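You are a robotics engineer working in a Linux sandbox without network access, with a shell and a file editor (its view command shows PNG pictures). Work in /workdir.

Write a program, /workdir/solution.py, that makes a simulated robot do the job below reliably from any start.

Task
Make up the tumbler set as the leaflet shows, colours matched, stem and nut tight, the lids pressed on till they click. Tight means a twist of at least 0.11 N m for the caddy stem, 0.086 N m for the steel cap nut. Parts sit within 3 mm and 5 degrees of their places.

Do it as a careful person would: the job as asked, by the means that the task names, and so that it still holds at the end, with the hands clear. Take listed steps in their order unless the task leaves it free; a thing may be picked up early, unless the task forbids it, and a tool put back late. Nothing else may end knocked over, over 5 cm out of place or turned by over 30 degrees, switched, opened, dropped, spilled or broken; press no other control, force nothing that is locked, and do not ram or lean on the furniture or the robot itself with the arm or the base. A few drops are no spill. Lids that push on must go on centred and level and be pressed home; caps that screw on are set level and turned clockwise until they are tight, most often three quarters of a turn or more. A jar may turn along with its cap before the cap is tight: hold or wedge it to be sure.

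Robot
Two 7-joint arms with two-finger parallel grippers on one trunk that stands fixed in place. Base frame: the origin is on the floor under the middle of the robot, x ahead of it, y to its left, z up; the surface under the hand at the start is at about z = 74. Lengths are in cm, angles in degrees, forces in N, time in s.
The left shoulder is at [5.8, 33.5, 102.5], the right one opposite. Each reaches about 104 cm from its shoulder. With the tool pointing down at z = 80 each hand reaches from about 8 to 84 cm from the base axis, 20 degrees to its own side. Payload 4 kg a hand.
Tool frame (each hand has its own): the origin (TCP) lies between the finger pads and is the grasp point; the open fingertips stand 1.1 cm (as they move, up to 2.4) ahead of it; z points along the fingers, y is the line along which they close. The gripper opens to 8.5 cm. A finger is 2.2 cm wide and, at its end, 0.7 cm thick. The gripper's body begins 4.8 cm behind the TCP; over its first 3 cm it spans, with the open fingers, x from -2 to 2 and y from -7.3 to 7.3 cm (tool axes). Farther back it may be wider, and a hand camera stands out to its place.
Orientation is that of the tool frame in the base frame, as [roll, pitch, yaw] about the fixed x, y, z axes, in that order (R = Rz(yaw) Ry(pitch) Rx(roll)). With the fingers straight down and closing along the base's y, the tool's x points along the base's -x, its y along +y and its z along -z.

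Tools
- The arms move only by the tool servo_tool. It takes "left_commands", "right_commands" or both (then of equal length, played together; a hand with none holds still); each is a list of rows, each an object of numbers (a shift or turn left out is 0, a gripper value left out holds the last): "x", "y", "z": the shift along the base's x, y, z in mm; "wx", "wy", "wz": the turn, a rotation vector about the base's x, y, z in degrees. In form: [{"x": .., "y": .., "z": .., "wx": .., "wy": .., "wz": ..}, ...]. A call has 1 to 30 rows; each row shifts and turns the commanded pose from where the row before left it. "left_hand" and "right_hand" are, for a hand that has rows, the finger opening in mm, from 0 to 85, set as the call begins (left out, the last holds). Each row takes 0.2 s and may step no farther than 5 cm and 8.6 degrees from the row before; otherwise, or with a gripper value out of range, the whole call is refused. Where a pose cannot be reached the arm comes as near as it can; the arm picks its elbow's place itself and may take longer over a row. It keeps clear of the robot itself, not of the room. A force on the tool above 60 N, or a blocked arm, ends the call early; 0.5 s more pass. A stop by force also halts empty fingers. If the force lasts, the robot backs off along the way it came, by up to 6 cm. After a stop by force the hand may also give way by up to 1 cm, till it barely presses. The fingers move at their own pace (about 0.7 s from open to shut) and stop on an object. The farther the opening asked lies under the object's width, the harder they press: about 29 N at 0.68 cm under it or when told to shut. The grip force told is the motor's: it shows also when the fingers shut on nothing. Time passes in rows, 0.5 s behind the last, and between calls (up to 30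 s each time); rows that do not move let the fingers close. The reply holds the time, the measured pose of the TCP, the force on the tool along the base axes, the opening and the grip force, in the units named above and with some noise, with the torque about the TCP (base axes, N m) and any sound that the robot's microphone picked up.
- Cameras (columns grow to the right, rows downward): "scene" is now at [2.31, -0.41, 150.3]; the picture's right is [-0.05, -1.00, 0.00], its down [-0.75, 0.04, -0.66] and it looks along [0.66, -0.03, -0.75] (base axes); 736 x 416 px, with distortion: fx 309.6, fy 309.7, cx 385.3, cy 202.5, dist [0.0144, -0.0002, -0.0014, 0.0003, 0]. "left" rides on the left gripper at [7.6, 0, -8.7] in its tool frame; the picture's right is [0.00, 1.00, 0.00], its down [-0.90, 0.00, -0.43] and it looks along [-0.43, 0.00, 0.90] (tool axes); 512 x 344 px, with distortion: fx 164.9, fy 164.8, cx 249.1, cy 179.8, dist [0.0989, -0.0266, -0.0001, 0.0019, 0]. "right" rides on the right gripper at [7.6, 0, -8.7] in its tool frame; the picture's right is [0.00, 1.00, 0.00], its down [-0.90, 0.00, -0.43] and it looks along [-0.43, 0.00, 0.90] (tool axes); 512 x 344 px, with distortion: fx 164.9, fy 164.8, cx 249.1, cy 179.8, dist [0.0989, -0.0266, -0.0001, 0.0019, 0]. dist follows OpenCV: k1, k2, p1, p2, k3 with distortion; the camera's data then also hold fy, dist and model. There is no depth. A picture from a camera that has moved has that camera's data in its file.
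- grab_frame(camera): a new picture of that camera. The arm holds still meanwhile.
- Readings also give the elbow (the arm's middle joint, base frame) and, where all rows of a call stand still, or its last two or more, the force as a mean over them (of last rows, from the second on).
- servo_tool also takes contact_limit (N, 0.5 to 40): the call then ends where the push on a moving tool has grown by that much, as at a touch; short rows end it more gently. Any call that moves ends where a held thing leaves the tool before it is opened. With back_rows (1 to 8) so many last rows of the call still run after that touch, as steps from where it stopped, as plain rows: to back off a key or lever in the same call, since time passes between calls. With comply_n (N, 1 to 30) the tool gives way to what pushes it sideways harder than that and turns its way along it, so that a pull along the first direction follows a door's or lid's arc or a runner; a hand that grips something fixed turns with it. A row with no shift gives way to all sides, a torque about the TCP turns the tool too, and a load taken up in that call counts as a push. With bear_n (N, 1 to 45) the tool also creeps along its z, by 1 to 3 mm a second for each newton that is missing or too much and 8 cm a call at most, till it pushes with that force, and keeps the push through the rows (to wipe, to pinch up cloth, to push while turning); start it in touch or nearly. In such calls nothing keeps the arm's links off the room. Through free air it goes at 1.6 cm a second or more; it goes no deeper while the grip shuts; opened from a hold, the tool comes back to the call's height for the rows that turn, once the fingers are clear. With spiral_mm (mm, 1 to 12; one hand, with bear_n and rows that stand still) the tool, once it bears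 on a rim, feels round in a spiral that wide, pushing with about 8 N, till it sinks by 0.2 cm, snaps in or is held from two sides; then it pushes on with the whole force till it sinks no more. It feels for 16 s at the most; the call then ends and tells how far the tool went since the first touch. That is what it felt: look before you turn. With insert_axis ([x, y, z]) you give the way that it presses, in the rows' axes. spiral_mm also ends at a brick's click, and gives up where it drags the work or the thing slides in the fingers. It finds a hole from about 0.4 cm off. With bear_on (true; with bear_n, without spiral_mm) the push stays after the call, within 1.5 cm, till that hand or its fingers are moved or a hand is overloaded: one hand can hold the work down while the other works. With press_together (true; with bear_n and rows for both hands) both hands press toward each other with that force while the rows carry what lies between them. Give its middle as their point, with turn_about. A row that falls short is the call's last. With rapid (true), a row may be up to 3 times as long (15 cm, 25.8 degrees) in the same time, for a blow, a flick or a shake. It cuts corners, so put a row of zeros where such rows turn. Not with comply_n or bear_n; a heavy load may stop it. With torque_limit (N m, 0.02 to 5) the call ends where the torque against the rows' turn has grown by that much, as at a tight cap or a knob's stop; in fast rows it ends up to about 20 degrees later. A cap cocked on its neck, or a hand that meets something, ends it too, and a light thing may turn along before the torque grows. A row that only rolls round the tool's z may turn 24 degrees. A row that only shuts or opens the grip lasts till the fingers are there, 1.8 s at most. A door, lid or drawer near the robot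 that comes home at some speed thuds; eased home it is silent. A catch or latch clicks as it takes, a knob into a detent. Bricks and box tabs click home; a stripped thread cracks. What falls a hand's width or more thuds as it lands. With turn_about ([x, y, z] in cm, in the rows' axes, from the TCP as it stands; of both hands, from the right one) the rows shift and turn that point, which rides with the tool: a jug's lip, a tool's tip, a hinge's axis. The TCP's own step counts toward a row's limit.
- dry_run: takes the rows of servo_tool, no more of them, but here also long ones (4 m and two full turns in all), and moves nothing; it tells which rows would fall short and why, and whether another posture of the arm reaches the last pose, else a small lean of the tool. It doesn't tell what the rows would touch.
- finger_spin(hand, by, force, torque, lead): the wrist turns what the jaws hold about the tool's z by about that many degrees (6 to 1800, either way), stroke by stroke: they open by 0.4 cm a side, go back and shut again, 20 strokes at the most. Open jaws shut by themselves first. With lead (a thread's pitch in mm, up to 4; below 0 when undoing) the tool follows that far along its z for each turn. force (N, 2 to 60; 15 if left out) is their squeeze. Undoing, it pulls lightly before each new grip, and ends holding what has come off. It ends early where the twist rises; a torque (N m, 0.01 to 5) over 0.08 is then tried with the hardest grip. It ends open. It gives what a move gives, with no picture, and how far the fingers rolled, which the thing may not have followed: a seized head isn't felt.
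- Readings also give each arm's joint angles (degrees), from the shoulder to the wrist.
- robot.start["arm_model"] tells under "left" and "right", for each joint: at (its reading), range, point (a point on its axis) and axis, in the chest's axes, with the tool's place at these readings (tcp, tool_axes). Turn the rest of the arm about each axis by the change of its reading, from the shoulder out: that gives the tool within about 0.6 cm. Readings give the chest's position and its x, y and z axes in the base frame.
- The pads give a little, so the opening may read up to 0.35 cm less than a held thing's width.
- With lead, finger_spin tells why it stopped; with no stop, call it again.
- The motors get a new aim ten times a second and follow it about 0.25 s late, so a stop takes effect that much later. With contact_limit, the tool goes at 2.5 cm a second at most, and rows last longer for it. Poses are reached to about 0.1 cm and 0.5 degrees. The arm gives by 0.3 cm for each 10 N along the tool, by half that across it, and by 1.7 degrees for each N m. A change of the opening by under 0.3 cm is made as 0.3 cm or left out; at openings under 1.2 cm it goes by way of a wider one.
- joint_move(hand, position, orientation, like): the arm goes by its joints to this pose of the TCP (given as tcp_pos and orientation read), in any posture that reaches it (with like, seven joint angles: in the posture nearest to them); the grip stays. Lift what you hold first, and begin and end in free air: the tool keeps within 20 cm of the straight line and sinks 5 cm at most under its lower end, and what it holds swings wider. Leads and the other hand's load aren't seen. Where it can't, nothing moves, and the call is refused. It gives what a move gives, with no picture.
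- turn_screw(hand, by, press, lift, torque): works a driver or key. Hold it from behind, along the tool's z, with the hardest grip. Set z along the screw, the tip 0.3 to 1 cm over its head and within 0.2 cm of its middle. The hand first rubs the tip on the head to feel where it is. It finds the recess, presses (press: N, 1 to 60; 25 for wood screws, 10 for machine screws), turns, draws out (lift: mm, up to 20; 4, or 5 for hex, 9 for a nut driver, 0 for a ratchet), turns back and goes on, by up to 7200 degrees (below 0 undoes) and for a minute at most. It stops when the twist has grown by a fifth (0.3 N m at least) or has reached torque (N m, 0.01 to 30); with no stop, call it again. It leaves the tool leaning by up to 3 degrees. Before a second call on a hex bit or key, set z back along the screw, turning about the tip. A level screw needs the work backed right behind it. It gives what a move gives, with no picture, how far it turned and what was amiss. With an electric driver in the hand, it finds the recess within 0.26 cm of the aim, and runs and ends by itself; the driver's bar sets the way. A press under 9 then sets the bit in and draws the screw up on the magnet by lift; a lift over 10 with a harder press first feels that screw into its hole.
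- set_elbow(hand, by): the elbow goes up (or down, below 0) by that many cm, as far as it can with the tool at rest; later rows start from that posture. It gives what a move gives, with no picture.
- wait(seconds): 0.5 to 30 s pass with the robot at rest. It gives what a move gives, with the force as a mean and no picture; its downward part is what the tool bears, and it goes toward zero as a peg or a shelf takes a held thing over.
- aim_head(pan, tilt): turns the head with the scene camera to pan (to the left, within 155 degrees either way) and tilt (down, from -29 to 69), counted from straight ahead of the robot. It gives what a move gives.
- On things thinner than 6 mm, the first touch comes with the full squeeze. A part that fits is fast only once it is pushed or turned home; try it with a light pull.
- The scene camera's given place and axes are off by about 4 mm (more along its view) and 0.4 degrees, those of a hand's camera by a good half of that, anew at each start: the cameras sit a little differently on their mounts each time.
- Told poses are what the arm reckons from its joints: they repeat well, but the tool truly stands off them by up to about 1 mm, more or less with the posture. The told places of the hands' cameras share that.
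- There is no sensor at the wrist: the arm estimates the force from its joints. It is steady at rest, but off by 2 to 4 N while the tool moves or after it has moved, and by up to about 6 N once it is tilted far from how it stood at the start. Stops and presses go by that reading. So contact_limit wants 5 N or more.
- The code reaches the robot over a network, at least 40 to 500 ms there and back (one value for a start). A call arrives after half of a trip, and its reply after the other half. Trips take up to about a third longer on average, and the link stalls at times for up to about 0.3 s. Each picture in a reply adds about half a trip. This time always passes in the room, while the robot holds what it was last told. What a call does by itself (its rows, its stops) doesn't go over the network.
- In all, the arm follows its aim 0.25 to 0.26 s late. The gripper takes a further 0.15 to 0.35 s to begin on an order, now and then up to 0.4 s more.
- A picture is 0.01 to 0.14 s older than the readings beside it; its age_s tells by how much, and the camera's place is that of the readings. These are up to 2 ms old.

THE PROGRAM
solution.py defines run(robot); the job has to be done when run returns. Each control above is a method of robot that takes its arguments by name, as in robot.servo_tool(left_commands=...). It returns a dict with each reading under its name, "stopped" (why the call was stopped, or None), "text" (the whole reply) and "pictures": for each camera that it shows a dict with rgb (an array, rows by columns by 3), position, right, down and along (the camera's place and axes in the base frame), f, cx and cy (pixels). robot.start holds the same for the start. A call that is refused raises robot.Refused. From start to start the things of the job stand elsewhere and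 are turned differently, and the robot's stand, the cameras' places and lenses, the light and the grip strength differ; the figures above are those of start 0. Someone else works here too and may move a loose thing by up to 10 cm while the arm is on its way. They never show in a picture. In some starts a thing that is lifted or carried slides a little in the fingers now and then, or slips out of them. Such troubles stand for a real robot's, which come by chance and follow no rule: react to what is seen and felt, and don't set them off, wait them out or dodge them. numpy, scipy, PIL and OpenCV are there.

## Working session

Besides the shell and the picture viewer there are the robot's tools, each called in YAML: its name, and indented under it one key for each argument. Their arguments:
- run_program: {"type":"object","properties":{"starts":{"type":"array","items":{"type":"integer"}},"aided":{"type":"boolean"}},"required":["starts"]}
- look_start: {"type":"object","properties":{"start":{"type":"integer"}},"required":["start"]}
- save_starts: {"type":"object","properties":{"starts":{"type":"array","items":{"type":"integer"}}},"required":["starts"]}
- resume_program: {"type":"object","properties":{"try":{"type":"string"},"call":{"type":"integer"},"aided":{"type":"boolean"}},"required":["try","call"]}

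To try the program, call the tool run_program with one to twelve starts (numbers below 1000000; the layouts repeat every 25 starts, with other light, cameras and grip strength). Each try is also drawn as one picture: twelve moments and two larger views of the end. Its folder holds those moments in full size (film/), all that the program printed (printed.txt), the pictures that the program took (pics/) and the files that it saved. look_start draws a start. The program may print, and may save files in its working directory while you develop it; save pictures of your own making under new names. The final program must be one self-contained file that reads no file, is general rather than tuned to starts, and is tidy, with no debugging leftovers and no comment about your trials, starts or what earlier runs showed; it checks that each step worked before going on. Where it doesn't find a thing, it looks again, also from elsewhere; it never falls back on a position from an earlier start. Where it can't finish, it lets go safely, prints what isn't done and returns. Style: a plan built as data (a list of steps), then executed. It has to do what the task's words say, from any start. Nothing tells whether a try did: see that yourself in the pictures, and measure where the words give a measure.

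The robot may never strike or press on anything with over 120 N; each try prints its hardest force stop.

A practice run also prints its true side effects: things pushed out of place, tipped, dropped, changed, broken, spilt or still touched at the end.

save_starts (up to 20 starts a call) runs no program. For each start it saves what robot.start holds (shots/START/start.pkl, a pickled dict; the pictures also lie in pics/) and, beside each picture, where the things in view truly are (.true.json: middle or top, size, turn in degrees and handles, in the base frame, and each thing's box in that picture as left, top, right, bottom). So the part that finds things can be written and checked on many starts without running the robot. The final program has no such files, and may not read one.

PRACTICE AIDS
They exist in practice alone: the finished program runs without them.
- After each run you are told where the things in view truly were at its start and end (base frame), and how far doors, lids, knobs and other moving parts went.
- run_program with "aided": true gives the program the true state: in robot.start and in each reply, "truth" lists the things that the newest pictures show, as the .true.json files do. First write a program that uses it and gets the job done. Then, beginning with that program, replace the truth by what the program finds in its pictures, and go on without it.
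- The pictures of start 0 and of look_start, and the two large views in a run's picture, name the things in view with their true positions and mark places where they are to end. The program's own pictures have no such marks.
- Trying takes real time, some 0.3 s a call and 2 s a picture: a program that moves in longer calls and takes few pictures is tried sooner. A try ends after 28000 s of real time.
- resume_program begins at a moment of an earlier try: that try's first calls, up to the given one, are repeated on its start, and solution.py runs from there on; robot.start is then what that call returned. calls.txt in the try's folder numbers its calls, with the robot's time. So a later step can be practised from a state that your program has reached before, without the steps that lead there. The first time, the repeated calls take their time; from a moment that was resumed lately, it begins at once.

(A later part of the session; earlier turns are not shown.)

```bash
cd /workdir; sed -n '/^def hole_shows/,$p' src/20_vision.py; cat src/30_arm.py
```

```text
def hole_shows(views, pose, shifts, others):
    """For each shift of a nut's pose, the evidence that its hole is there: a black spot in the middle of its foot."""
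    points, evidence = pose.place(np.vstack([0 * UP, 0.62 * ring(8)])) + shifts[:, None], np.zeros(len(shifts))
    for view in views:
        squarely = unit(pose.pos - view.eye) @ pose.axis
        if squarely > 0.2:
            bright = view.read(view.hsv[..., 2], points)
            contrast = 1 - bright[:, 0] / np.maximum(np.sort(bright[:, 1:], axis=1)[:, 1], 0.02)
            evidence += view.shows(points[:, 0], others) * min(squarely, 0.6) * (np.clip(contrast, 0, 0.6) - 0.25)
    return evidence


def measure_nut(views, nut, places, others):
    """The best fit of the nut on any of the places, where it rests on its foot, its side or its dome."""
    def merit(fit):
        return fit.support * min(fit.points / 60, 1) + 0.6 * hole_shows(views, fit.pose, np.zeros((1, 3)), others)[0]

    rests = [(0, 0), (0, 180), *grid(range(0, 360, 20), [90]), *grid(range(0, 360, 45), [155])]
    middle, rough = places[len(places) // 2], []
    for azimuth, tilt in rests:
        pose = nut.shape.resting(middle, azimuth, tilt)
        scores = 0.6 * hole_shows(views, pose, places - middle, others)
        for view in views:
            points, _, normals = view.edges(nut, pose, ())
            pixels = view.project(pose.place(points) + (places - middle)[:, None])
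            scores += view.edge_strength(pixels, normals).sum(axis=1) / max(len(points), 1) / len(views)
        rough.append((scores.max() + 0.1 * (tilt == 0), pose.shifted(places[scores.argmax()] - middle)))
    fits = []
    for _, pose in sorted(rough, key=lambda entry: -entry[0])[:12]:
        rocking = Freedom((2, 2, 0.1, 8, 8, 0.001)) if pose.tilt > 120 else LYING_FLAT
        fits.append(measure(views, nut, pose, replace(rocking, pivot=UP * nut.shape.height / 2), others))
        LOG("   nut", fits[-1].pose.place(UP * 0.8), fits[-1].pose.axis, round(fits[-1].support, 2), fits[-1].points, round(merit(fits[-1]), 2))
    return max(fits, key=merit)


def straw_poses(views, straw, place, others):
    """A few poses of a straw near a place: its white tip is found first, then the ways in which a tube runs from it."""
    tips = grid(steps(13, 0.3), steps(13, 0.3), np.arange(TABLE + 0.5, TABLE + 17, 0.3)) + place * [1, 1, 0]
    whites = [cv2.GaussianBlur(view.highlights() * view.on_table() * view.unexplained(others), (0, 0), 2.5) for view in views]
    tip = tips[sum(view.read(white, tips) for view, white in zip(views, whites)).argmax()]
    length = np.mean(straw.shape.sections[-1][1:])
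    axes = unit(np.random.default_rng(0).normal(size=(30000, 3)))
    axes = axes[(axes[:, 2] > -0.4) & (tip[2] - length * axes[:, 2] > TABLE - 0.2)]
    tubes, scores = tip - axes[:, None] * np.arange(2, length, 0.7)[:, None], np.zeros(len(axes))
    for view in views:
        across, bare = unit(np.cross(axes, view.eye - tip))[:, None] * 0.3, view.without(others)
        left, right = view.project(tubes + across), view.project(tubes - across)
        scores += sum(bare.edge_strength(side, unit(left - right)) for side in (left, right)).mean(axis=1)
    poses = []
    for _ in range(3):
        axis = axes[scores.argmax()]
        poses.append(Pose(tip - length * axis, frames_along(axis)))
        scores[axes @ axis > 0.99] = 0
    return poses


def end_facing(view, part):
    """The end of a part that a view looks at (1 for its top, -1 for its foot), its middle, and how squarely it does."""
    end = 1 if (view.eye - part.middle) @ part.pose.axis > 0 else -1
    middle = part.middle + end * part.pose.axis * part.shape.height / 2
    return end, middle, end * unit(view.eye - middle) @ part.pose.axis


def top_is_open(views, part, others):
    """The evidence that a cup's mouth is where its pose has it: a mouth is darker than its rim, a bottom is not."""
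    evidence, radius = 0.0, part.shape.radius
    inside = np.concatenate([ring(16) * share * radius for share in (0.2, 0.4, 0.55, 0.7)])
    for view in views:
        end, middle, squarely = end_facing(view, part)
        hollow, rim = (middle + points @ part.pose.rot.T for points in (inside, ring(32) * (radius - 0.2)))
        hollow, rim = (view.read(view.hsv[..., 2], points)[view.shows(points, others)] for points in (hollow, rim))
        if squarely > 0.25 and len(hollow) > 32 and len(rim) > 12:
            evidence += end * squarely ** 2 * np.clip(0.62 - np.percentile(hollow, 12) / np.median(rim), -0.3, 0.3)
    return evidence


def colour_share(view, part, others):
    """How much of the part's body, as far as that would show, has its colour; NaN if next to nothing would show."""
    height, points, areas = coloured_faces(part)
    points = part.pose.place(points + UP * height)
    weights = np.maximum(np.sum(areas @ part.pose.rot.T * unit(view.eye - points), axis=1), 0) * view.shows(points, others)
    if weights.sum() < 0.8:
        return math.nan
    return np.average(view.read(colour_chart(view, part, []), points), weights=weights)

# ----------------------------------------------------------------------------------------------
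# The arms
# ----------------------------------------------------------------------------------------------

UPPER_ARM, FOREARM, WRIST_TO_TCP = 42.08, 31.43, 31.0
LONGEST_REACH = 72.6
LEAST_WRIST_BEND, WIDEST_WRIST_BEND, WIDEST_WRIST_TWIST = 18.0, 110.0, 125.0
USUAL_SWIVEL = 45.0
OPEN = 8.5


def lean_of(hold):
    """How far the hand leans from the axis of a part that has this pose in the tool frame."""
    return math.degrees(math.atan2(-hold.axis[0], -hold.axis[2]))


@dataclass
class Stance:
    """A tool pose: the camera lies toward `azimuth`, the hand leans that way by `lean`, and sideways by `bank`."""
    pos: np.ndarray
    azimuth: float
    lean: float
    bank: float = 0.0

    @classmethod
    def of(cls, pose):
        jaws, rise = pose.rot[:, 1], pose.rot[2]
        return cls(pose.pos, *np.degrees(np.arctan2([jaws[0], -rise[0], -jaws[2]], [-jaws[1], -rise[2], flat(jaws)])))

    @classmethod
    def aimed(cls, point, ahead, azimuth, lean):
        """The stance that has a point on its axis, so far ahead of the TCP."""
        return cls(point - ahead * cls(point, azimuth, lean).pose.axis, azimuth, lean)

    @classmethod
    def holding(cls, hold, pose, azimuth):
        """The stance that puts a held part's foot on a pose, with its axis as nearly so as level jaws can."""
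        stance = cls(pose.pos, azimuth, wrap(lean_of(hold) + pose.tilt_toward(azimuth)))
        return stance.shifted(-stance.pose.rot @ hold.pos)

    @property
    def pose(self):
        angles = np.radians([self.azimuth, self.lean, self.bank])
        (cos_a, cos_l, cos_b), (sin_a, sin_l, sin_b) = np.cos(angles), np.sin(angles)
        out, side = np.array([cos_a, sin_a, 0.0]), np.array([sin_a, -cos_a, 0.0])
        up, jaws = UP * cos_b + side * sin_b, side * cos_b - UP * sin_b
        return Pose(self.pos, np.array([out * cos_l - up * sin_l, jaws, -out * sin_l - up * cos_l]).T)

    @property
    def values(self):
        return np.r_[self.pos, self.azimuth, self.lean, self.bank]

    def shifted(self, by):
        return replace(self, pos=self.pos + by)

    def raised(self, by):
        return self.shifted(UP * by)

    def line_to(self, other, stride):
        """Stances along the straight way to another, no more than `stride` and 8 degrees apart."""
        start, change = self.values, other.values - self.values
        count = math.ceil(max(np.linalg.norm(change[:3]) / stride, np.linalg.norm(change[3:]) / min(8, 4 * stride), 1))
        return [Stance(row[:3], *row[3:]) for row in np.linspace(start, start + change, count + 1)[1:]]


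class Chain:
    """The kinematics of one arm."""

    def __init__(self, start, side):
        model, chest = start["arm_model"][side], np.array(start["chest position"], float)
        self.rest, self.limits = np.array(model["at"], float), np.array(model["range"], float)
        self.points, self.axes = np.array(model["point"]) + chest, unit(np.array(model["axis"], float))
        self.tool = Pose(np.array(model["tcp"]) + chest, np.array(model["tool_axes"], float).T)
        self.shoulder = self.points[1]
        self.outward = 1.0 if side == "left" else -1.0

    def forward(self, joints):
        """The tool's pose and the elbow's place at these joint angles, and how the tool moves with each joint."""
        link, points, axes = Pose(np.zeros(3)), [], []
        for point, axis, rot in zip(self.points, self.axes, turn(self.axes * (joints - self.rest)[:, None])):
            points.append(link.place(point))
            axes.append(link.rot @ axis)
            link = link @ Pose(point - rot @ point, rot)
        tool = link @ self.tool
        return tool, points[3], np.vstack([np.cross(axes, tool.pos - np.array(points)).T / 100, np.transpose(axes)])

    def follow(self, joints, stances):
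        """How many of the stances the arm gets through before a joint nears its end or the elbow strays."""
        lowest, highest = np.minimum(self.limits[:, 0] + 4, joints), np.maximum(self.limits[:, 1] - 4, joints)
        if joints[5] > 0:
            lowest[5] = min(joints[5], LEAST_WRIST_BEND - 6)
        for count, stance in enumerate(stances):
            goal = stance.pose
            for _ in range(5):
                tool, elbow, rates = self.forward(joints)
                miss = np.r_[(goal.pos - tool.pos) / 100, Rotation.from_matrix(goal.rot @ tool.rot.T).as_rotvec()]
                change = np.degrees(rates.T @ np.linalg.solve(rates @ rates.T + 1e-6 * np.eye(6), miss))
                joints = joints + change * min(1.0, 8 / max(abs(change).max(), 1e-9))
                if abs(change).max() < 2:
                    break
            strayed = count > 8 and np.linalg.norm(elbow - self.posture(goal)[0]) > 14
            if strayed or abs(change).max() > 4 or np.any(joints < lowest - 0.5) or np.any(joints > highest + 0.5):
                return count
        return len(stances)

    def posture(self, pose):
        """Where the elbow and the wrist are at a tool pose, with the elbow swung outward as usual."""
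        wrist = pose.pos - WRIST_TO_TCP * pose.axis
        span, line = np.linalg.norm(wrist - self.shoulder), unit(wrist - self.shoulder)
        along = (span ** 2 + UPPER_ARM ** 2 - FOREARM ** 2) / (2 * span)
        across = turn(-line * self.outward * USUAL_SWIVEL) @ unit(UP - line * line[2])
        return self.shoulder + along * line + math.sqrt(max(UPPER_ARM ** 2 - along ** 2, 0)) * across, wrist

    def ease(self, stance):
        """How far a stance lies within the arm's reach and the wrist's bend and twist, in cm; below zero it is out."""
        pose = stance.pose
        elbow, wrist = self.posture(pose)
        forearm, span = unit(wrist - elbow), np.linalg.norm(wrist - self.shoulder)
        bend = angle_between(forearm, pose.axis)
        twist = angle_between(*(line - forearm * (line @ forearm) for line in (self.shoulder - elbow, pose.axis)))
        return min(LONGEST_REACH - span, span - 32, (WIDEST_WRIST_BEND - bend) / 2,
                   (bend - LEAST_WRIST_BEND) / 2, (WIDEST_WRIST_TWIST - twist) / 2)

    def roll(self, stance):
        """The angle of the last joint at a stance."""
        pose = stance.pose
        elbow, wrist = self.posture(pose)
        hinge = np.cross(wrist - elbow, pose.axis) @ pose.rot
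        return math.degrees(math.atan2(-self.outward * hinge[0], -hinge[1]))


@dataclass
class Hand:
    """A gripper at an opening; `load` is the part that it holds, and `hold` that part's pose in the tool frame."""
    chain: Chain
    width: float
    load: Part = None
    hold: Pose = None


class Link:
    """The robot's controls, with its newest readings."""

    def __init__(self, robot):
        self.robot, self.readings = robot, dict(robot.start)

    def call(self, control, **arguments):
        try:
            reply = getattr(self.robot, control)(**arguments)
        except self.robot.Refused as refusal:
            raise Trouble(f"{control} was refused: {refusal}") from None
        self.readings.update(reply)
        return reply

    def picture(self, camera):
        return self.call("grab_frame", camera=camera)["pictures"][camera]


class Arm:
    """One arm with its gripper and camera."""

    def __init__(self, link, side):
        self.link, self.side = link, side
        self.chain = Chain(link.robot.start, side)
        self.aim = self.pose
        self.seat = self.pose.inverse() @ View(link.robot.start["pictures"][side]).told
        self.mount = self.balance = self.load = self.hold = self.held_width = None

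    def read(self, name):
        return np.array(self.link.readings[f"{self.side}_{name}"], float)

    @property
    def pose(self):
        return Pose(self.read("tcp_pos"), Rotation.from_euler("xyz", self.read("orientation"), degrees=True).as_matrix())

    @property
    def stance(self):
        return Stance.of(self.pose)

    @property
    def width(self):
        return float(self.read("width"))

    @property
    def hand(self):
        return Hand(self.chain, self.width, self.load, self.hold)

    @property
    def flipped(self):
        """Whether the shoulder or the wrist is bent the other way round, where its joints soon come to their ends."""
        return self.read("joint angles")[[1, 5]].min() < 0

    def near_turn(self, stance):
        """The stance, with its azimuth counted the short way round from the present one."""
        now = Stance.of(self.aim).azimuth
        return replace(stance, azimuth=now + wrap(stance.azimuth - now))

    def servo(self, rows, **options):
        """Send rows to the arm, and notice if what it holds has left the fingers."""
        reply = self.link.call("servo_tool", **{f"{self.side}_commands": rows}, **options)
        if reply["stopped"] or "bear_n" in options:
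            self.aim = self.pose
        if self.load and ("left the tool" in reply["text"] or self.width < self.held_width - 0.7):
            part, self.load = self.load, None
            part.pose = self.pose @ self.hold
            part.lose()
            raise Trouble(f"the {part.name} slipped out of the fingers")
        return reply

    def play(self, stances, **options):
        """Send the tool through the stances, one row each; returns the last reply."""
        stances = Stance.of(self.aim).line_to(self.near_turn(stances[0]), 4.0) + stances[1:]
        for first in range(0, len(stances), 30):
            rows = []
            for stance in stances[first:first + 30]:
                goal = stance.pose
                twist = Rotation.from_matrix(goal.rot @ self.aim.rot.T).as_rotvec(degrees=True)
                values = np.round(np.r_[10 * (goal.pos - self.aim.pos), twist], 4)
                rows.append(dict(zip(("x", "y", "z", "wx", "wy", "wz"), values.tolist())))
                self.aim = goal
            reply = self.servo(rows, **options)
            if reply["stopped"] or np.linalg.norm(self.pose.pos - self.aim.pos) > 1.5:
                self.aim = self.pose
                break
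        return reply

    def sweep(self, corners):
        """Go through free air from corner to corner, putting the elbow back in its place whenever it strays."""
        stances = [stance for first, second in zip(corners, corners[1:])
                   for stance in first.line_to(second, 2.5 if self.load else 3.5) + [second]]
        while stances:
            self.tidy_elbow()
            count = min(max(self.chain.follow(self.read("joint angles"), stances), 2), len(stances))
            stopped = self.play(stances[:count])["stopped"]
            if stopped or np.linalg.norm(self.pose.pos - stances[count - 1].pos) > 1.5:
                raise Trouble(f"the {self.side} hand did not get through: {stopped or 'out of reach'}")
            stances = stances[count:]
        self.tidy_elbow()

    def glide(self, goal, stride=2.0, **options):
        """Move straight to a stance."""
        return self.play(Stance.of(self.aim).line_to(self.near_turn(goal), stride), **options)

    def stay(self, rows, **options):
        """Rows that stand still."""
        return self.servo([{"x": 0.0}] * rows, **options)

    def spin(self, by, **options):
        """Turn the tool about the upright through its TCP; above zero is anticlockwise from above."""
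        count = math.ceil(abs(by) / 8)
        for first in range(0, count, 30):
            if self.servo([{"wz": float(by / count)}] * min(30, count - first), **options)["stopped"]:
                break
        self.aim = self.pose

    def rise(self, by):
        """Go straight up, also after a press, which leaves the arm's own aim lower than the tool."""
        goal = Stance.of(self.aim).raised(by)
        self.glide(goal, 0.8)
        self.aim = self.pose
        if self.aim.pos[2] < goal.pos[2] - 0.3:
            self.glide(goal, 0.8)

    def settle(self, goal, within=0.06):
        """Come to rest on a stance in free air, as exactly as the joints allow."""
        for _ in range(3):
            goal = self.near_turn(goal)
            self.play(Stance.of(self.aim).line_to(goal, 1.5) + [goal] * 3)
            if np.linalg.norm(self.pose.pos - goal.pos) < within:
                return
            self.aim = self.pose
        if np.linalg.norm(self.pose.pos - goal.pos) > 0.5:
            raise Trouble(f"the {self.side} hand does not get to its place")

    def jaws(self, width):
        """Set the opening and wait for the fingers."""
        for _ in range(2):
            if not self.stay(1, **{f"{self.side}_hand": float(np.clip(10 * width, 0, 85))})["stopped"]:
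                break

    def swing_to(self, stance, joints):
        """Go by the joints to a stance, in the posture nearest to the given one."""
        orientation = Rotation.from_matrix(stance.pose.rot).as_euler("xyz", degrees=True)
        self.link.call("joint_move", hand=self.side, position=stance.pos.tolist(), orientation=orientation.tolist(),
                       like=[float(angle) for angle in joints])
        self.aim = self.pose

    def tidy_elbow(self):
        rise = self.chain.posture(self.pose)[0][2] - self.read("elbow")[2]
        if abs(rise) > 3.0:
            self.link.call("set_elbow", hand=self.side, by=float(rise))
            self.aim = self.pose

    def look(self):
        view = View(self.link.picture(self.side), self.mount, balance=self.balance)
        view.hand = (view.told @ self.seat.inverse(), self.width)
        if self.load:
            self.load.pose = view.hand[0] @ self.hold
        return view
```

```bash
cd /workdir; cat src/40_room.py src/50_bench.py src/70_plan.py
```

```text
# ----------------------------------------------------------------------------------------------
# Keeping clear of things
# ----------------------------------------------------------------------------------------------

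LEAFLET = grid([LEAFLET_FRONT], np.arange(-24.0, 22, 2), np.arange(2.0, 36, 2)) @ [[1, 0, 0], [0, 1, 0], [0.3, 0, 1]] + UP * TABLE
WIDE_BERTH = 1.8
STANCE_METRIC = np.array([1, 1, 1, 0.12, 0.25, 0.25])


class Room:
    """What a hand has to keep clear of: points on the things that stand about, and the surfaces under them."""

    def __init__(self, things, trays, caddy):
        self.things, self.trays, self.caddy = things, trays, caddy
        rims = [tray.place(square_outline(TRAY_HALF, 0.8)) for tray in trays]
        self.points = np.concatenate([thing.skin() for thing in things] + rims + [LEAFLET])

    def floor(self, places, margin=0.3):
        """The height of the surface under each place, with the caddy taken to be wider by a margin."""
        heights = floor_at(places, self.trays)
        if self.caddy.pose:
            local = self.caddy.pose.local(places)
            heights[abs(local[:, :2]).max(axis=1) < CADDY_HALF + margin] = CADDY_TOP
            heights[flat(abs(local) - WELLS[0]) < WELL_RADIUS - 0.3] = CADDY_TOP - WELL_DEPTH
        return heights

    def hand_gap(self, stance, width):
        """How far the hand is from the nearest thing (3 at most), and how high above the surface under it."""
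        pose, boxes = stance.pose, hand_boxes(width)
        points = pose.local(self.points)
        points = points[np.all((points > boxes.min(axis=(0, 1)) - 3) & (points < boxes.max(axis=(0, 1)) + 3), axis=1)]
        outside = np.maximum(np.maximum(boxes[:, 0] - points[:, None], points[:, None] - boxes[:, 1]), 0)
        corners = pose.place(hand_corners(width))
        return np.linalg.norm(outside, axis=2).min(initial=3.0), np.min(corners[:, 2] - self.floor(corners))

    def part_gap(self, part):
        """How far a part is from the nearest thing or surface."""
        points = part.pose.local(self.points)
        gaps = [np.hypot(np.maximum(flat(points) - radius, 0),
                         np.maximum(abs(points[:, 2] - (top + bottom) / 2) - (top - bottom) / 2, 0)).min()
                for radius, bottom, top in part.shape.sections]
        rims = np.concatenate(part.hulls(0))
        return min(*gaps, np.min(rims[:, 2] - self.floor(rims)))

    def admits(self, part, views):
        """Whether a part can be where it was measured: over the table, not sunk into it, and largely in view."""
        keel = np.array([part.pose.place(UP * z) - UP * radius * flat(part.pose.axis)
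                         for radius, *ends in part.shape.sections for z in np.linspace(*ends, 8)])
        shown = np.concatenate([view.shows(part.skin(), self.things) for view in views])
        sunk = np.max(self.floor(keel, -0.6) - keel[:, 2])
        return TABLE_FRONT - 2 < part.middle[0] < LEAFLET_FRONT + 1 and sunk < 0.55 and shown.mean() > 0.35

    def gap(self, hand, stance):
        """How far a hand, with what it holds, would be from everything."""
        gaps = self.hand_gap(stance, hand.width)
        return min(*gaps, self.part_gap(replace(hand.load, pose=stance.pose @ hand.hold)) if hand.load else 3.0)

    def in_sight(self, points, eye):
        """The share of the points that nothing hides from the eye."""
        return 1 - np.mean(np.any([thing.blocks(thing.pose.local(points), thing.pose.local(eye), 0.0)
                                   for thing in self.things], axis=0))

    def route(self, hand, start, goal):
        """The corners of a free way between two stances, or None.

        An empty hand likes to travel high; a loaded one keeps low and over the table, where a fall does least harm.
        """
        chain = hand.chain
        swing = chain.outward * (chain.roll(start) - chain.roll(goal))
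        ends = (start, replace(goal, azimuth=start.azimuth + swing + wrap(goal.azimuth - start.azimuth - swing)))
        gaps = [self.gap(hand, end) for end in ends]
        least_ease = min(0.0, chain.ease(start) - 0.1)
        nearest = min(TABLE_FRONT + 3.5, start.pos[0] - 0.5, goal.pos[0] - 0.5) if hand.load else 35.0

        def free(stance):
            apart = [np.linalg.norm((stance.values - end.values) * STANCE_METRIC) for end in ends]
            berth = min(WIDE_BERTH, *(gap - 0.2 + 0.08 * way for gap, way in zip(gaps, apart)))
            return (stance.pos[0] > nearest and chain.ease(stance) > least_ease
                    and (abs(chain.roll(stance)) < 168 or apart[0] < 1.5) and self.gap(hand, stance) > berth)

        def burden(stance):
            strain = 1 + 0.2 * max(2 - chain.ease(stance), 0)
            if hand.load:
                return strain + 0.04 * (stance.pos[2] - TABLE) + 0.15 * max(TABLE_FRONT + 9 - stance.pos[0], 0)
            return strain + 0.15 * max(92 - stance.pos[2], 0)

        def passable(first, second):
            return all(map(free, middle_first(stances[first].line_to(stances[second], 1.2))))

        for count, spread in ((250, 8), (900, 14)):
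            stances = list(ends) + [stance for stance in waypoints(*ends, count, spread) if free(stance)]
            places = np.array([stance.values for stance in stances]) * STANCE_METRIC
            burdens = np.array([burden(stance) for stance in stances])
            lengths = np.linalg.norm(places - places[:, None], axis=2)
            order = cheapest_way(lengths * (burdens + burdens[:, None]) / 2 + 2, passable)
            if order:
                return [stances[index] for index in order]
        return None


def waypoints(start, goal, count, spread):
    """Stances that a way may pass: straight above its ends, and scattered about and above the line between them."""
    random = np.random.default_rng(0)
    shares = np.clip(random.uniform(-0.4, 1.4, (count, 1)) + random.normal(0, 0.25, (count, 2)), 0, 1)
    values = start.values + shares[:, [0, 0, 0, 1, 1, 1]] * (goal.values - start.values)
    scatter = random.normal(size=(count, 6)) * [1, 0.7, 1.6, 2, 0, 0] * random.uniform(1, spread, (count, 1))
    scatter[:, 2] = abs(scatter[:, 2])
    values[:, 4:] *= random.choice([1, 1, 0.5, 0], (count, 1))
    return [end.raised(rise) for end in (start, goal) for rise in (2, 4, 7, 10, 14, 19)] + [
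        Stance(row[:3], *row[3:]) for row in values + scatter]


def middle_first(items):
    """The items in an order that samples the whole list early."""
    return [items[index - 1] for index in sorted(range(1, len(items) + 1), key=lambda index: -(index & -index))]


def cheapest_way(costs, passable):
    """A cheap chain of points from point 0 to point 1 whose links are passable, or None."""
    passable = cache(passable)
    near = costs <= np.sort(costs, axis=1)[:, :14].max(axis=1)
    near[:2] = True
    links = np.where(near | near.T, costs, np.inf)
    while True:
        total, before = dijkstra(links, indices=1, return_predecessors=True)
        if not np.isfinite(total[0]):
            return None
        order = [0]
        while order[-1] != 1:
            order.append(int(before[order[-1]]))
        blocked = next((link for link in zip(order, order[1:]) if not passable(*link)), None)
        if blocked is None:
            break
        links[blocked] = links[blocked[::-1]] = np.inf
    for index in range(len(order) - 2, 0, -1):
        first, middle, last = order[index - 1:index + 2]
        if costs[first, last] < costs[first, middle] + costs[middle, last] and passable(first, last):
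            del order[index]
    return order


# ----------------------------------------------------------------------------------------------
# What is known of the table
# ----------------------------------------------------------------------------------------------

class Bench:
    """The caddy, the trays and the parts, where they were last seen; a part that is not found has no pose."""

    def __init__(self):
        self.caddy, self.trays = Caddy(None), {}
        self.parts = [Part(kind, colour) for kind in ("tumbler", "boot", "lid") for colour in COLOURS]
        self.parts += [Part("stem", "wood"), Part("grip", "brown")] + [Part("holder", "wood") for _ in COLOURS]
        self.parts += [Part("straw", "steel") for _ in COLOURS] + [Part("nut", "steel"), Part("pin", "steel")]

    def of_kind(self, kind):
        return [part for part in self.parts if part.kind == kind]

    def part(self, kind, colour=None):
        return next(part for part in self.of_kind(kind) if colour in (None, part.colour))

    def things(self, *but):
        return [thing for thing in [self.caddy] + self.parts if thing.pose is not None and thing not in but]

    def loose(self, *but):
        """The parts that stand or lie about."""
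        return self.things(self.caddy, *self.caddy.parts, *but)

    def lost(self):
        return [part for part in self.parts if part.pose is None and part.last_seen is not None]

    def coloured(self):
        """Everything that accounts for some colour in a picture."""
        rims = [Band("wood", tray.place(square_outline(TRAY_HALF, 0.8)), TRAY_RIM - TABLE) for tray in self.trays.values()]
        return self.things() + self.caddy.bands + rims

    def room(self, *but):
        return Room(self.things(*but), list(self.trays.values()), self.caddy)

    def fill_stands(self):
        """As the kit comes, a straw stands in each holder and the stem on a pin."""
        for straw, holder in zip(self.of_kind("straw"), self.of_kind("holder")):
            straw.pose = holder.pose
        self.part("pin").pose = self.part("stem").pose

    def search(self, view):
        """Look anywhere in a view for the coloured parts that have not been seen yet."""
        unseen = [part for part in self.parts if part.pose is None and part.last_seen is None and part.colour in TINTS]
        spot_all(view, unseen, list(self.trays.values()), self.things())

    def glinting(self, view):
        """The pose in which the nut seems to stand, or None."""
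        pose, score = spot(view, self.part("nut"), list(self.trays.values()), self.things())
        return pose if score > 0.8 else None

    def patches(self, view, part):
        """The places that have much of the part's colour to spare, those near where it was last seen first."""
        places = grid(*WORK_AREA, [TRAY_RIM])
        chart = from_above(view, colour_chart(view, part, self.coloured()), TRAY_RIM + 0.5)
        amount = cv2.GaussianBlur(chart, (0, 0), 1.0 + part.shape.radius).ravel()
        amount *= (places[:, 0] < LEAFLET_FRONT) & (abs(places[:, 1] - self.caddy.pose.pos[1]) < TABLE_HALF - 5)
        if part.last_seen is not None:
            amount *= 1 - flat(places - part.last_seen) / 80
        while amount.max() > 0.25:
            place = places[amount.argmax()]
            amount[flat(places - place) < 3 + part.shape.height / 2] = 0
            yield place

    def likely_places(self, view, part):
        """Where a lost part may be, to judge by a view.

        The nut may only glint, or be hidden where it fell; the stem does not show on the caddy.
        """
        places = list(islice(self.patches(view, part), 2))
        if part.kind == "nut":
            pose = self.glinting(view)
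            places[1:1] = [np.r_[place[:2], TRAY_RIM] for place in (pose and pose.pos, part.last_seen) if place is not None]
        return places + [self.caddy.pose.pos] * (part.kind == "stem")

    def measure_fallen(self, views, part, place, guess):
        """The best fit of a part that lies in any way near a place."""
        room, middle = self.room(), UP * part.shape.height / 2
        if part.kind == "nut":
            places = grid(steps(2.1, 0.15), steps(2.1, 0.15), [0]) + place
            if place[2] < CADDY_TOP + 5:
                places[:, 2] = room.floor(places, 0.0)
            else:
                places[flat(places - place) < 1.1] = place + UP * FITTINGS["nut"].proud
            return measure_nut(views, part, places, room.things)
        if part.kind == "straw":
            poses = straw_poses(views, part, place, self.things(self.caddy))
        else:
            poses = poses_by_colour(views, part, self.coloured(), place) + [guess]
        if part.kind == "stem" and flat(place - self.caddy.pose.pos) < CADDY_HALF:
            poses += poses_by_edges([view.without(self.caddy.bands[-1:]) for view in views], part, self.caddy.pose.pos)
        fit = measure_anyhow(views, part, poses, room.things)
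        return at_rest(views, part, fit, room.floor(fit.pose.place([middle]), 0.0)[0], room.things)

    def spot_near(self, view, part, within):
        """Where a standing part shows best near its place, how well, and the other things that count in the view."""
        others = [thing for thing in self.things(part) if flat(thing.pose.pos - part.pose.pos) > 1.0]
        return *spot(view, part, list(self.trays.values()), others, part.pose.pos, within), others

    def sighted(self, view, part, within=1.2, needed=0.55):
        """How well the outline of a standing part fits near its place, where it is then put; 0 if it does not show."""
        pose, score, others = self.spot_near(view, part, within)
        if not score > needed:
            return 0.0
        fit = measure([view], part, pose, others=others, search=0.6)
        part.pose = fit.pose if fit.good else pose
        return max(fit.support, 0.01)

    def note_moves(self, view, *but):
        """Follow any coloured part that a view shows to have left its place; one near by that has gone is lost."""
        for part in self.loose(*but):
            if part.colour in TINTS and part.kind != "holder" and not part.studied:
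                score = self.spot_near(view, part, 1.2)[1]
                if score < 0.2 and not self.sighted(view, part, 11.0, 0.8):
                    LOG("gone?", part.name, round(score, 2), round(flat(part.pose.pos - view.eye)), low=True)
                    if part.colour in COLOURS and flat(part.pose.pos - view.eye) < 20:
                        part.lose()

    def caddy_sighted(self, view):
        """Whether the caddy, with what is fitted to it, shows at or near its place; if so it is measured anew."""
        caddy, others = self.caddy, self.loose()
        for shift, step, swing in ((0.3, 0.1, 2), (1.8, 0.2, 24)):
            near = steps(shift, step)
            changes = grid(near, near, [0], [0], [0], steps(swing, 2))
            fit = measure([view], caddy, best_match([view], caddy, caddy.pose, changes, others=others)[0], LYING_FLAT, others)
            LOG("caddy", len(caddy.parts), fit.pose.pos - caddy.pose.pos, round(fit.pose.yaw, 1), round(fit.support, 2), fit.points, low=fit.support < 0.7)
            caddy.missed = not (fit.support > (0.6 if len(caddy.parts) > 3 else 0.75) and fit.points > 40)
            if not caddy.missed:
                caddy.move_to(fit.pose)
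                break
        return not caddy.missed

    def knocked_out(self, view, part):
        """Whether a fitted part's colour is gone from its seat while the caddy is in its place; if so it is lost."""
        share = colour_share(view, part, self.things(part))
        LOG("base", part.name, round(share, 2), low=not share > 0.6)
        if not share < 0.3:
            return False
        pose = part.pose
        self.caddy.parts.remove(part)
        part.lose()
        if self.caddy_sighted(view):
            return True
        part.pose = pose
        self.caddy.parts.append(part)
        return False


# ----------------------------------------------------------------------------------------------
# The plan
# ----------------------------------------------------------------------------------------------

@dataclass(frozen=True)
class Step:
    aim: str
    action: object
    arguments: tuple = ()


WELL_NAMES = ("far left", "far right", "near right", "near left")
TRIES = 6


def make_plan():
    plan = [Step("find the kit and draw the caddy near", Job.get_bearings),
            Step("set the stem on its stud", Job.fit, ("stem",)),
            Step("screw the stem tight", Job.screw_down, ("stem",)),
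            Step("slide the grip on", Job.fit, ("grip",)),
            Step("set the cap nut on", Job.fit, ("nut",)),
            Step("screw the cap nut tight", Job.screw_down, ("nut",))]
    for kind in ("boot", "tumbler", "lid", "straw"):
        for well, name in enumerate(WELL_NAMES):
            plan.append(Step(f"put the {name} {kind} in", Job.fit, (kind, well)))
            if kind == "lid":
                plan.append(Step(f"press the {name} lid till it clicks", Job.press_lid, (well,)))
    return plan + [Step("take the hands away", Job.withdraw)]


def carry_out(job, step):
    """Try a step until it works; returns whether it did."""
    for attempt in range(TRIES):
        try:
            if attempt:
                job.recover()
            step.action(job, *step.arguments)
            return True
        except Trouble as trouble:
            print(f"{step.aim}: {trouble}")
    return False


def run(robot):
    job, plan = Job(robot), make_plan()
    for index, step in enumerate(plan):
        if not carry_out(job, step):
            job.bench.caddy.missed = False
            carry_out(job, plan[-1])
            print("Not done:", "; ".join(left.aim for left in plan[index:]))
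            return
    print("The tumbler set is made up.")
```

```bash
cd /workdir; sed -n 1,460p src/60_job.py
```

```text
# ----------------------------------------------------------------------------------------------
# How the parts are handled
# ----------------------------------------------------------------------------------------------

@dataclass(frozen=True)
class Fitting:
    """How a kind of part is held and where it goes.

    The jaws take it by `diameter`, or by up to `give` less, between the heights `lowest` and `top`, with one of the `leans`.
    When fitted, its foot is `seat` above the caddy's top, having gone `depth` into or over the part of the kind
    `base`. Until it is screwed or pressed home, it stands `proud` of its seat.
    """
    diameter: float
    lowest: float
    top: float
    leans: tuple
    seat: float
    depth: float
    base: str = None
    proud: float = 0.0
    give: float = 0.0

    def hold_at(self, height, bite, lean):
        """The part's pose in the tool frame when the fingertips go `bite` past a height on its axis."""
        return Stance.aimed(UP * height, tip_reach(self.diameter) - bite, 0, lean).pose.inverse()

    def hold(self, lean):
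        """The usual hold at a lean."""
        tips = self.lowest + 1.1 * abs(math.sin(math.radians(lean)))
        bite = min(1.5, (self.top - tips) / 2 / math.cos(math.radians(lean)))
        return self.hold_at(tips + bite * math.cos(math.radians(lean)), bite, lean)

    def odd_holds(self, part):
        """For each lean and height, the holds that get enough of the part between the pads, as (worth, hold)."""
        ends = [z for radius, *ends in part.shape.sections if radius > part.shape.radius - 0.25 for z in ends]
        bottom, top, tip = min(ends), max(ends), tip_reach(self.diameter)
        core, skin = UP * np.arange(bottom + 0.05, top, 0.1)[:, None], replace(part, pose=Pose(np.zeros(3))).skin()
        levels = [(bottom + top) / 2 + steps(1, 0.33)] if top - bottom < 3 else np.arange(top - 1.8, 1.5, -2.7)[:, None]
        for lean, heights in product(steps(180 if part.pose.tilt > 110 else 130, 10), levels):
            holds = []
            for height, bite in grid(heights, BITES):
                hold = self.hold_at(height, bite, lean)
                along, _, ahead = hold.place(core).T
                pinched = (abs(along) < 1.0) & (ahead < tip - 0.15) & (ahead > tip - 3)
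                if (pinched.sum() > 3 and hold.place(skin)[:, 2].min() > -4.3
                        and any(clears(part, hold, sign * part.pose.tilt) for sign in (1, -1))):
                    firm = min(0.1 * pinched.sum(), 1.6) + 0.6 * min(tip - ahead[pinched].mean(), 1.3)
                    holds.append((firm - 0.3 * abs(along[pinched].mean()) - abs(lean) / 60
                                  - abs(height - (bottom + top) / 2) / 15, hold))
            yield sorted(holds, key=lambda entry: -entry[0])

    def serves(self, hold):
        """Whether a hold is fit for putting the part in: it leans about as usual and leaves the foot free."""
        lowest = hold.local(hand_corners(self.diameter)[:8])[:, 2].min()
        return min(self.leans) - 14 < lean_of(hold) < max(self.leans) + 8 and lowest > min(self.lowest, self.depth) - 0.3


FITTINGS = {
    "stem": Fitting(1.8, 11.7, 15.0, (0, 8, 15, 25), -0.1, 1.2, proud=0.5),
    "grip": Fitting(4.4, 0.3, 1.8, (0, 10, 20), 14.9, 2.9, "stem"),
    "nut": Fitting(1.94, 0.4, 1.3, (0,), 16.7, 1.1, "stem", proud=0.6),
    "boot": Fitting(5.0, 1.2, 2.6, (12, 18, 24), -1.0, 1.0, give=1.6),
    "tumbler": Fitting(4.2, 6.5, 9.5, (10, 18, 26, 0), -0.6, 2.2, "boot"),
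    "lid": Fitting(4.4, 0.65, 1.7, (0, 8, 15, 22), 8.2, 0.7, "tumbler", proud=0.1),
    "straw": Fitting(1.2, 11.0, 14.2, (20, 10, 30, 0, -10, 40, 55), -0.1, 10.0, "lid", give=0.4),
}
BITES = (1.3, 0.9, 0.45, 0.2, -0.1, -0.35, -0.6)
THREADS = {"stem": (0.125, 1330), "nut": (0.1, 2030)}  # pitch, and the degrees for which the thread surely runs free
SCREW_PRESS = 8.0
STROKE, LONG_STEP, SHORT_STEP = 270.0, 90.0, 16.0
CUP_PRESSES, LID_PRESSES = (12, 20), (20, 30, 38, 45)
PRESSING_WIDTH = 1.3
MISSES = ((0, 0), (0, 0), (-0.15, 0), (0.15, 0), (0, 0.15), (0, -0.15), (-0.33, 0), (0.33, 0))  # along and across the pads
SLACK, TIGHT_SLACK = 1.8, 1.0
LIFT = 4.0
HOVER = 1.5
CLEAR_HEIGHT = 90.0
ELBOW_ROOM = 14.0
PARKED = (42.0, 52.0, 104.0)
PARKED_JOINTS = (-75, 34, -79, 89, 33, 84, 130)
USUAL_ROLL = 130.0
WORKING_X = 58.0
CALIBRATION_VIEWS = ((12, 0, 5), (5, 0, 30), (7, 55, 10), (7, 110, 0))


def reaches(room, arm, stances, width, rise, target, roll=USUAL_ROLL):
    """Those of the stances to which a hand can come down by `rise`, as (merit, stance), the best first.

    A good one has room round the hand and within its reach, shows the target to the camera, and is near the `roll`.
    """
    found = []
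    for stance in stances:
        if abs(stance.lean) > 85 or abs(stance.bank) > 31:
            continue
        ease = min(arm.chain.ease(stance), arm.chain.ease(stance.raised(rise + 1)))
        if ease > 0 and abs(arm.chain.roll(stance)) < 162:
            gaps = np.array([room.hand_gap(stance.raised(height), width) for height in np.linspace(0, rise, 4)])
            gap, above_floor = gaps.min(axis=0)
            if gap > 0.3 and above_floor > 0.12:
                sight = room.in_sight(target + 2 * ring(8), stance.raised(rise).pose.place(arm.seat.pos))
                strain = abs(arm.chain.roll(stance) - roll) / 700 + abs(stance.bank) / 30
                found.append((min(gap, 1.6) + 0.15 * min(ease, 4) + sight - strain, stance))
    return sorted(found, key=lambda entry: -entry[0])


def opening(part):
    """How wide the jaws come for a part: narrowly if it has been studied, since it may lie close to something."""
    return FITTINGS[part.kind].diameter + (TIGHT_SLACK if part.studied else SLACK)


def clears(part, hold, tilt):
    """Whether the hand stays off a level surface on which the held part rests at a tilt."""
    stance = Stance.holding(hold, part.shape.resting(np.zeros(3), 0, tilt), 0)
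    return abs(stance.lean) < 75 and stance.pose.place(hand_corners(FITTINGS[part.kind].diameter))[:, 2].min() > 0.08


def resting_sides(part):
    """The sides on which a part may be set down, the most useful first."""
    return ("side", "foot") if part.kind == "straw" else ("foot", "side", "head")


def landing_tilts(part, hold, side):
    """The tilts from which a held part drops onto its foot, side or head, chosen to spare the hand a steep lean.

    A slender part is set down squarely, and on its foot only if the camera sees its length.
    """
    lean, middle, slender = abs(lean_of(hold)), part.shape.height / 2, part.shape.slender
    tipping = max(math.degrees(math.atan2(radius, middle - bottom))
                  for radius, bottom, _ in part.shape.sections if bottom < middle)
    if side == "foot" and slender:
        tilts = [0.0] if lean_of(hold) > -25 else []
    elif side == "foot":
        tilts = sorted({np.clip(lean - 32, 0, share * tipping) for share in (0.45, 0.85)})
    elif side == "side":
        tilts = [part.shape.lying if slender else np.clip(lean - 50, 75, 105)] if lean > (35 if slender else 65) else []
    else:
        tilts = [180.0] if lean > 145 else []
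    return [-math.copysign(tilt, lean_of(hold)) for tilt in tilts]


class Job:
    def __init__(self, robot):
        self.link = Link(robot)
        self.arms = [Arm(self.link, side) for side in ("left", "right")]
        self.bench = Bench()

    # -- moving about

    def way(self, arm, choices, rise):
        """The corners of a free way to `rise` above the first of the stances that a hand can get to, or None."""
        room, goals = self.bench.room(arm.load), [stance.raised(rise) for stance in choices]
        goals = [goal for goal in goals
                 if arm.chain.ease(goal) > 0 and abs(arm.chain.roll(goal)) < 166 and room.gap(arm.hand, goal) > 0.05]
        return next(filter(None, (room.route(arm.hand, Stance.of(arm.aim), goal) for goal in goals[:4])), None)

    def go(self, arm, choices, rise=0.0):
        """Take a hand to `rise` above the first of the stances that it can get to; returns that stance."""
        for other in self.arms:
            if other is not arm or other.flipped and not other.load:
                self.park(other)
        corners = self.way(arm, choices, rise)
        LOG("route", arm.side, corners and [c.values.round().astype(int).tolist() for c in corners])
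        if corners is None:
            raise Trouble(f"the {arm.side} hand finds no free way")
        arm.sweep(corners)
        arm.settle(corners[-1], within=0.3)
        return arm.near_turn(corners[-1].raised(-rise))

    def park(self, arm):
        """Take a hand aside, out of the other's way and the scene camera's view, and into its usual posture."""
        def follow_route(goal):
            corners = self.bench.room(arm.load).route(arm.hand, Stance.of(arm.aim), goal)
            if corners:
                arm.sweep(corners)

        parked = Stance(np.array(PARKED) * [1, arm.chain.outward, 1], 180 + 45 * arm.chain.outward, 0)
        if arm.flipped and arm.pose.pos[2] < 99:
            follow_route(replace(arm.stance, pos=np.r_[arm.pose.pos[:2] - [3, 0], PARKED[2]], lean=0, bank=0))
        elif not arm.flipped and np.linalg.norm(arm.pose.pos - parked.pos) > 3:
            follow_route(parked)
        if arm.flipped or np.linalg.norm(arm.pose.pos - parked.pos) > 3:
            if arm.pose.pos[2] < 99:
                raise Trouble(f"the {arm.side} hand finds no way aside")
            arm.swing_to(parked, PARKED_JOINTS)

    def set_jaws(self, arm, widths, stance):
        """Set an empty hand to the first of some openings for which there is room, both here and at a stance."""
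        room = self.bench.room()
        for width in widths:
            if all(min(room.hand_gap(at, width)) > 0.25 for at in (arm.stance, stance)):
                return arm.jaws(width)

    def nearest_arm(self, place):
        return min(self.arms, key=lambda arm: flat(arm.pose.pos - place))

    def arm_for(self, place):
        """The arm that holds something, else the one on whose side a place is."""
        return min(self.arms, key=lambda arm: (not arm.load, flat(arm.chain.shoulder - place)))

    # -- looking over the table

    def scene_view(self):
        for arm in self.arms:
            self.park(arm)
        return View(self.link.picture("scene"))

    def survey(self):
        """Take in the whole table from the head."""
        bench = self.bench = Bench()
        view = self.scene_view()
        caddy = find_caddy(view)
        if caddy is None:
            raise Trouble("the caddy is not to be seen")
        bench.caddy.pose = caddy.pose
        bench.caddy.colours = ring_colours(view, bench.caddy)
        for arm in self.arms:
            tray = find_tray(view, bench.caddy, arm.chain.outward)
            if tray:
                bench.trays[arm.side] = tray
        bench.search(view)
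        bench.fill_stands()

    def calibrate(self, arm):
        """Find how the hand's camera sits on its mount, from several views of the caddy's rings."""
        caddy, views = self.bench.caddy, []
        inward = unit((arm.chain.shoulder - caddy.pose.pos) * [1, 1, 0])
        for height, swing, lean in CALIBRATION_VIEWS:
            self.go(arm, [Stance(caddy.pose.pos + back * inward + UP * height, 180 + arm.chain.outward * swing, lean)
                          for back in (2, 5, 8, 11)])
            views.append(arm.look())
        fit = measure_mount(views, caddy)
        LOG("calibrate", arm.side, fit.pose.pos - caddy.pose.pos, round(fit.support, 2))
        if fit.support < 0.8:
            raise Trouble("the caddy's rings are not where they were seen")
        arm.mount, arm.balance = views[0].told.inverse() @ views[0].pose, views[0].balance
        return Pose(np.r_[fit.pose.pos[:2], CADDY_TOP], turn(UP * fit.pose.yaw))

    def look_down(self, arm, y):
        """A view of the table from high above a place along it."""
        self.go(arm, [Stance(np.array([x, y + aside * arm.chain.outward, 100.0]), 180 + 15 * arm.chain.outward, 12)
                      for aside, x in grid([0, 8, 16], [63, 58, 53])])
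        return arm.look()

    def look_over(self, arm):
        """Look down on an arm's side of the table and place what stands there."""
        bench = self.bench
        tray = bench.trays.get(arm.side)
        middle = tray.pos[1] if tray else bench.caddy.pose.pos[1] + 28 * arm.chain.outward
        view = self.look_down(arm, middle)
        tray = find_tray(view, bench.caddy, arm.chain.outward)
        if tray:
            bench.trays[arm.side] = tray
        for part in bench.loose():
            if part.kind not in ("straw", "pin") and not part.studied and abs(part.pose.pos[1] - middle) < 30:
                bench.sighted(view, part, 1.8)
        bench.note_moves(view)
        bench.search(view)
        return view

    def get_bearings(self):
        """Find the kit, calibrate the hand cameras on it, and draw the caddy near."""
        left, right = self.arms
        self.survey()
        bench, pose = self.bench, self.calibrate(right)
        shift = pose.pos - bench.caddy.pose.pos
        for part in bench.loose():
            part.pose = part.pose.shifted(shift)
        bench.trays = {side: tray.shifted(shift) for side, tray in bench.trays.items()}
        bench.caddy.pose = pose
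        view = self.look_over(right)
        bench.fill_stands()
        bench.part("nut").pose = bench.glinting(view)
        self.draw_caddy_near(right)
        self.calibrate(left)
        self.look_over(left)
        LOG("missing", [part.name for part in bench.parts if part.pose is None])

    def check_caddy(self, arm):
        view = arm.look()
        if not self.bench.caddy_sighted(view):
            raise Trouble("the caddy is not where it was")
        return view

    def draw_caddy_near(self, arm):
        """Pinch the wood between the near wells and slide the caddy to where the hands reach over it upright."""
        caddy = self.bench.caddy

        def pinch():
            return Stance.aimed(caddy.pose.place([-4.4, 0, -0.7]), tip_reach(4.1), 180 + caddy.pose.yaw, lean)

        if caddy.pose.pos[0] < WORKING_X + 1.5:
            return
        lean = 20 if caddy.parts else 0
        arm.jaws(5.3)
        self.go(arm, [pinch()], LIFT)
        self.check_caddy(arm)
        stance, shift = pinch(), np.array([WORKING_X - caddy.pose.pos[0], 0, 0])
        arm.settle(stance.raised(1.5), 0.15)
        arm.glide(stance, 0.5, contact_limit=8)
        arm.jaws(3.3)
        arm.glide(stance.shifted(shift), 0.8)
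        arm.jaws(5.3)
        caddy.move_to(caddy.pose.shifted(shift))
        arm.settle(stance.shifted(shift).raised(5), 0.3)
        self.check_caddy(arm)

    # -- finding what has gone from its place

    def lookouts(self, part):
        """Views of the table: from above where a part was last seen or the caddy, over each side, and from the head."""
        place = self.bench.caddy.pose.pos if part.last_seen is None else part.last_seen
        yield self.look_down(self.arm_for(place), place[1])
        for arm in self.arms:
            yield self.look_over(arm)
        yield self.scene_view()

    def viewpoints(self, arm, place, azimuth, height):
        """Easy stances, about so high above a place, from which a hand sees it from about an azimuth; the best first.

        The lower the hand, the more it leans, so as to see things from the side.
        """
        stances = [Stance.aimed(place, (height + more) / math.cos(math.radians(lean)), azimuth + swing, lean)
                   for more, swing, lean in grid([0, 5, 10], steps(30, 15), steps(30, 15))]
        stances = [stance for stance in stances if arm.chain.ease(stance) > 1.5 and abs(arm.chain.roll(stance)) < 145]
        found = reaches(self.bench.room(), arm, stances, OPEN, 0, place)
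        found.sort(key=lambda entry: entry[1].pos[2] / 15 + abs(entry[1].lean - (15 if height > 7 else 30)) / 80 - entry[0])
        return [stance for _, stance in found]

    def look_round(self, place, height):
        """The arm that best gets round a place, and its views from up to three sides."""
        def sides_for(arm):
            sides = (self.viewpoints(arm, place, 180 + side * arm.chain.outward, height) for side in (0, 120, -120))
            return list(filter(None, sides))

        arm, sides = max(((arm, sides_for(arm)) for arm in self.arms),
                         key=lambda entry: len(entry[1]) - flat(entry[0].chain.shoulder - place) / 200)
        views = []
        for choices in sides:
            if self.way(arm, choices, 0):
                self.go(arm, choices)
                if arm.width < OPEN - 0.3:
                    arm.jaws(OPEN)
                views.append(arm.look())
        return arm, views

    def tell_ends(self, arm, part, views):
        """Make sure which end of a cup is open, if need be by looking along it, and put its pose right."""
        others = self.bench.things(part)
        for along in sorted((part.pose.axis, -part.pose.axis), key=lambda along: along[0]):
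            if abs(top_is_open(views, part, others)) < 0.05:
                choices = self.viewpoints(arm, part.middle + along * part.shape.height / 2, bearing_of(along), 6)
                if choices:
                    self.go(arm, choices)
                    views.append(arm.look())
        LOG("   ends", round(top_is_open(views, part, others), 2), len(views), low=True)
        if top_is_open(views, part, others) < 0:
            part.pose = measure_anyhow(views, part, [part.flipped], others).pose

    def study(self, part, place):
        """Look at a place from several sides and measure the part there, however it lies; returns whether it is there."""
        guess, height = Pose(place), part.shape.height + 3
        for _ in range(2):
            arm, views = self.look_round(place, max(height, 6 if part.colour == "steel" else 8))
            if not views:
                return False
            fit = self.bench.measure_fallen(views, part, place, guess)
            found = replace(part, pose=fit.pose)
            LOG("study", part.name, place, found.middle, fit.pose.axis, round(fit.support, 2), fit.points, len(views), low=True)
            if not fit.good or flat(found.middle - place) < 3.5 and part.kind != "straw":
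                break
            guess, place = fit.pose, np.r_[found.middle[:2], place[2]]
            height = found.skin()[:, 2].max() + 4 - place[2]
        if not (fit.good and fit.support > 0.55 and self.bench.room().admits(found, views)):
            return False
        part.pose, part.studied = fit.pose, True
        if part.kind in CUPS:
            self.tell_ends(arm, part, views)
        elif part.kind == "grip" and fit.pose.tilt > 90:
            part.pose = part.flipped
        return True

    def find(self, part, seat=None):
        """Look for a part that has no pose: on its seat if it was last seen over that, then wherever its colour shows.

        The nut may have stayed anywhere on the grip. It shows badly on its thread, but is felt there when it is gripped.
        """
        bench, tried = self.bench, []
        if seat is not None and part.last_seen is not None and part.last_seen[2] > seat[2]:
            apart = flat(part.last_seen - seat)
            if apart < (4 if part.kind == "nut" else 2) and self.study(part, seat):
                return
            if apart < 2 and part.kind == "nut":
                part.pose = Pose(seat + UP * FITTINGS[part.kind].proud)
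                return
        for view in self.lookouts(part):
            bench.note_moves(view)
            for place in bench.likely_places(view, part):
                if part.pose is None and all(flat(place - other) > 3 for other in tried):
                    tried.append(place)
                    self.study(part, place)
            if part.pose:
                return

    def find_caddy_again(self):
        bench = self.bench
        view = self.look_down(self.arm_for(bench.caddy.pose.pos), bench.caddy.pose.pos[1])
        if not bench.caddy_sighted(view):
            before, found = bench.caddy.pose, find_caddy(view)
            bench.caddy.move_to(found.pose if found else before)
            if not bench.caddy_sighted(view):
                bench.caddy.move_to(before)
                raise Trouble("the caddy is not to be found")

    # -- picking up and putting down

    def reachable(self, arm, part, stances, width, place, rise, roll):
        """Those of the stances at which a hand can take or leave a part on a place, as (merit, stance), the best first."""
        stacked = [other for other in self.bench.parts if other.pose and flat(other.pose.pos - place) < 1.0]
        return reaches(self.bench.room(part, *stacked), arm, stances, width, rise,
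                       place + UP * min(FITTINGS[part.kind].top, rise), roll)

    def takings(self, arm, part, hold, pose, roll=USUAL_ROLL):
        """The reachable stances, all round its axis, that get a hold on a part at a pose."""
        level = turn(UP * bearing_of(pose.axis)) @ turn([0, pose.tilt, 0])
        stances = [Stance.of(Pose(pose.pos, level @ turn(UP * spin)) @ hold.inverse()) for spin in range(0, 360, 10)]
        return self.reachable(arm, part, stances, opening(replace(part, studied=part.studied and pose is part.pose)),
                              pose.pos, LIFT, roll)

    def leavings(self, arm, part, hold, place, rise, tilt=0.0, roll=USUAL_ROLL):
        """The reachable stances in which a held part touches down on a place."""
        stances = [Stance.holding(hold, part.shape.resting(place, azimuth, tilt), azimuth) for azimuth in range(0, 360, 10)]
        return self.reachable(arm, part, stances, FITTINGS[part.kind].diameter + SLACK, place, rise, roll)

    def landings(self, arm, part, hold, side):
        """The ways in which a hand can set a part down on one of its sides, as (free spot, tilt, stances).

        A part that is laid down does not point away from the robot, so that it can be stood up from there.
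        """
        def lies_well(stance):
            lying = part.shape.resting(spot + UP, bearing_of((stance.pose @ hold).axis), 90)
            return lying.axis[0] < 0.35 and room.part_gap(replace(part, pose=lying)) > 0.95

        room, tilts = self.bench.room(part), landing_tilts(part, hold, side)
        spots = self.free_spots(part, min(part.shape.height / 2, 4.5) if side == "side" else 0) if tilts else []
        for tilt, spot in product(tilts, spots[:20] + spots[20::6]):
            stances = [stance for _, stance in self.leavings(arm, part, hold, spot + 0.3 * UP, HOVER, tilt)
                       if side != "side" or lies_well(stance)]
            if side == "side" and part.shape.slender:
                yield from ((spot, tilt, [stance]) for stance in stances[::3])
            elif len(stances) > 1:
                yield spot, tilt, stances

    def free_spots(self, part, reach):
        """Level places with room for a part, or for a thing of some reach, those handiest for both arms first."""
        bench, room, reach = self.bench, self.bench.room(part), max(reach, part.shape.radius, 2.0)
        spots = grid(np.arange(52.0, 76, 2), bench.caddy.pose.pos[1] + np.arange(-44.0, 45, 2), [0])
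        spots[:, 2] = room.floor(spots)
        level = np.all([room.floor(spots + (reach + 1.5) * spoke) == spots[:, 2] for spoke in ring(12)], axis=0)
```

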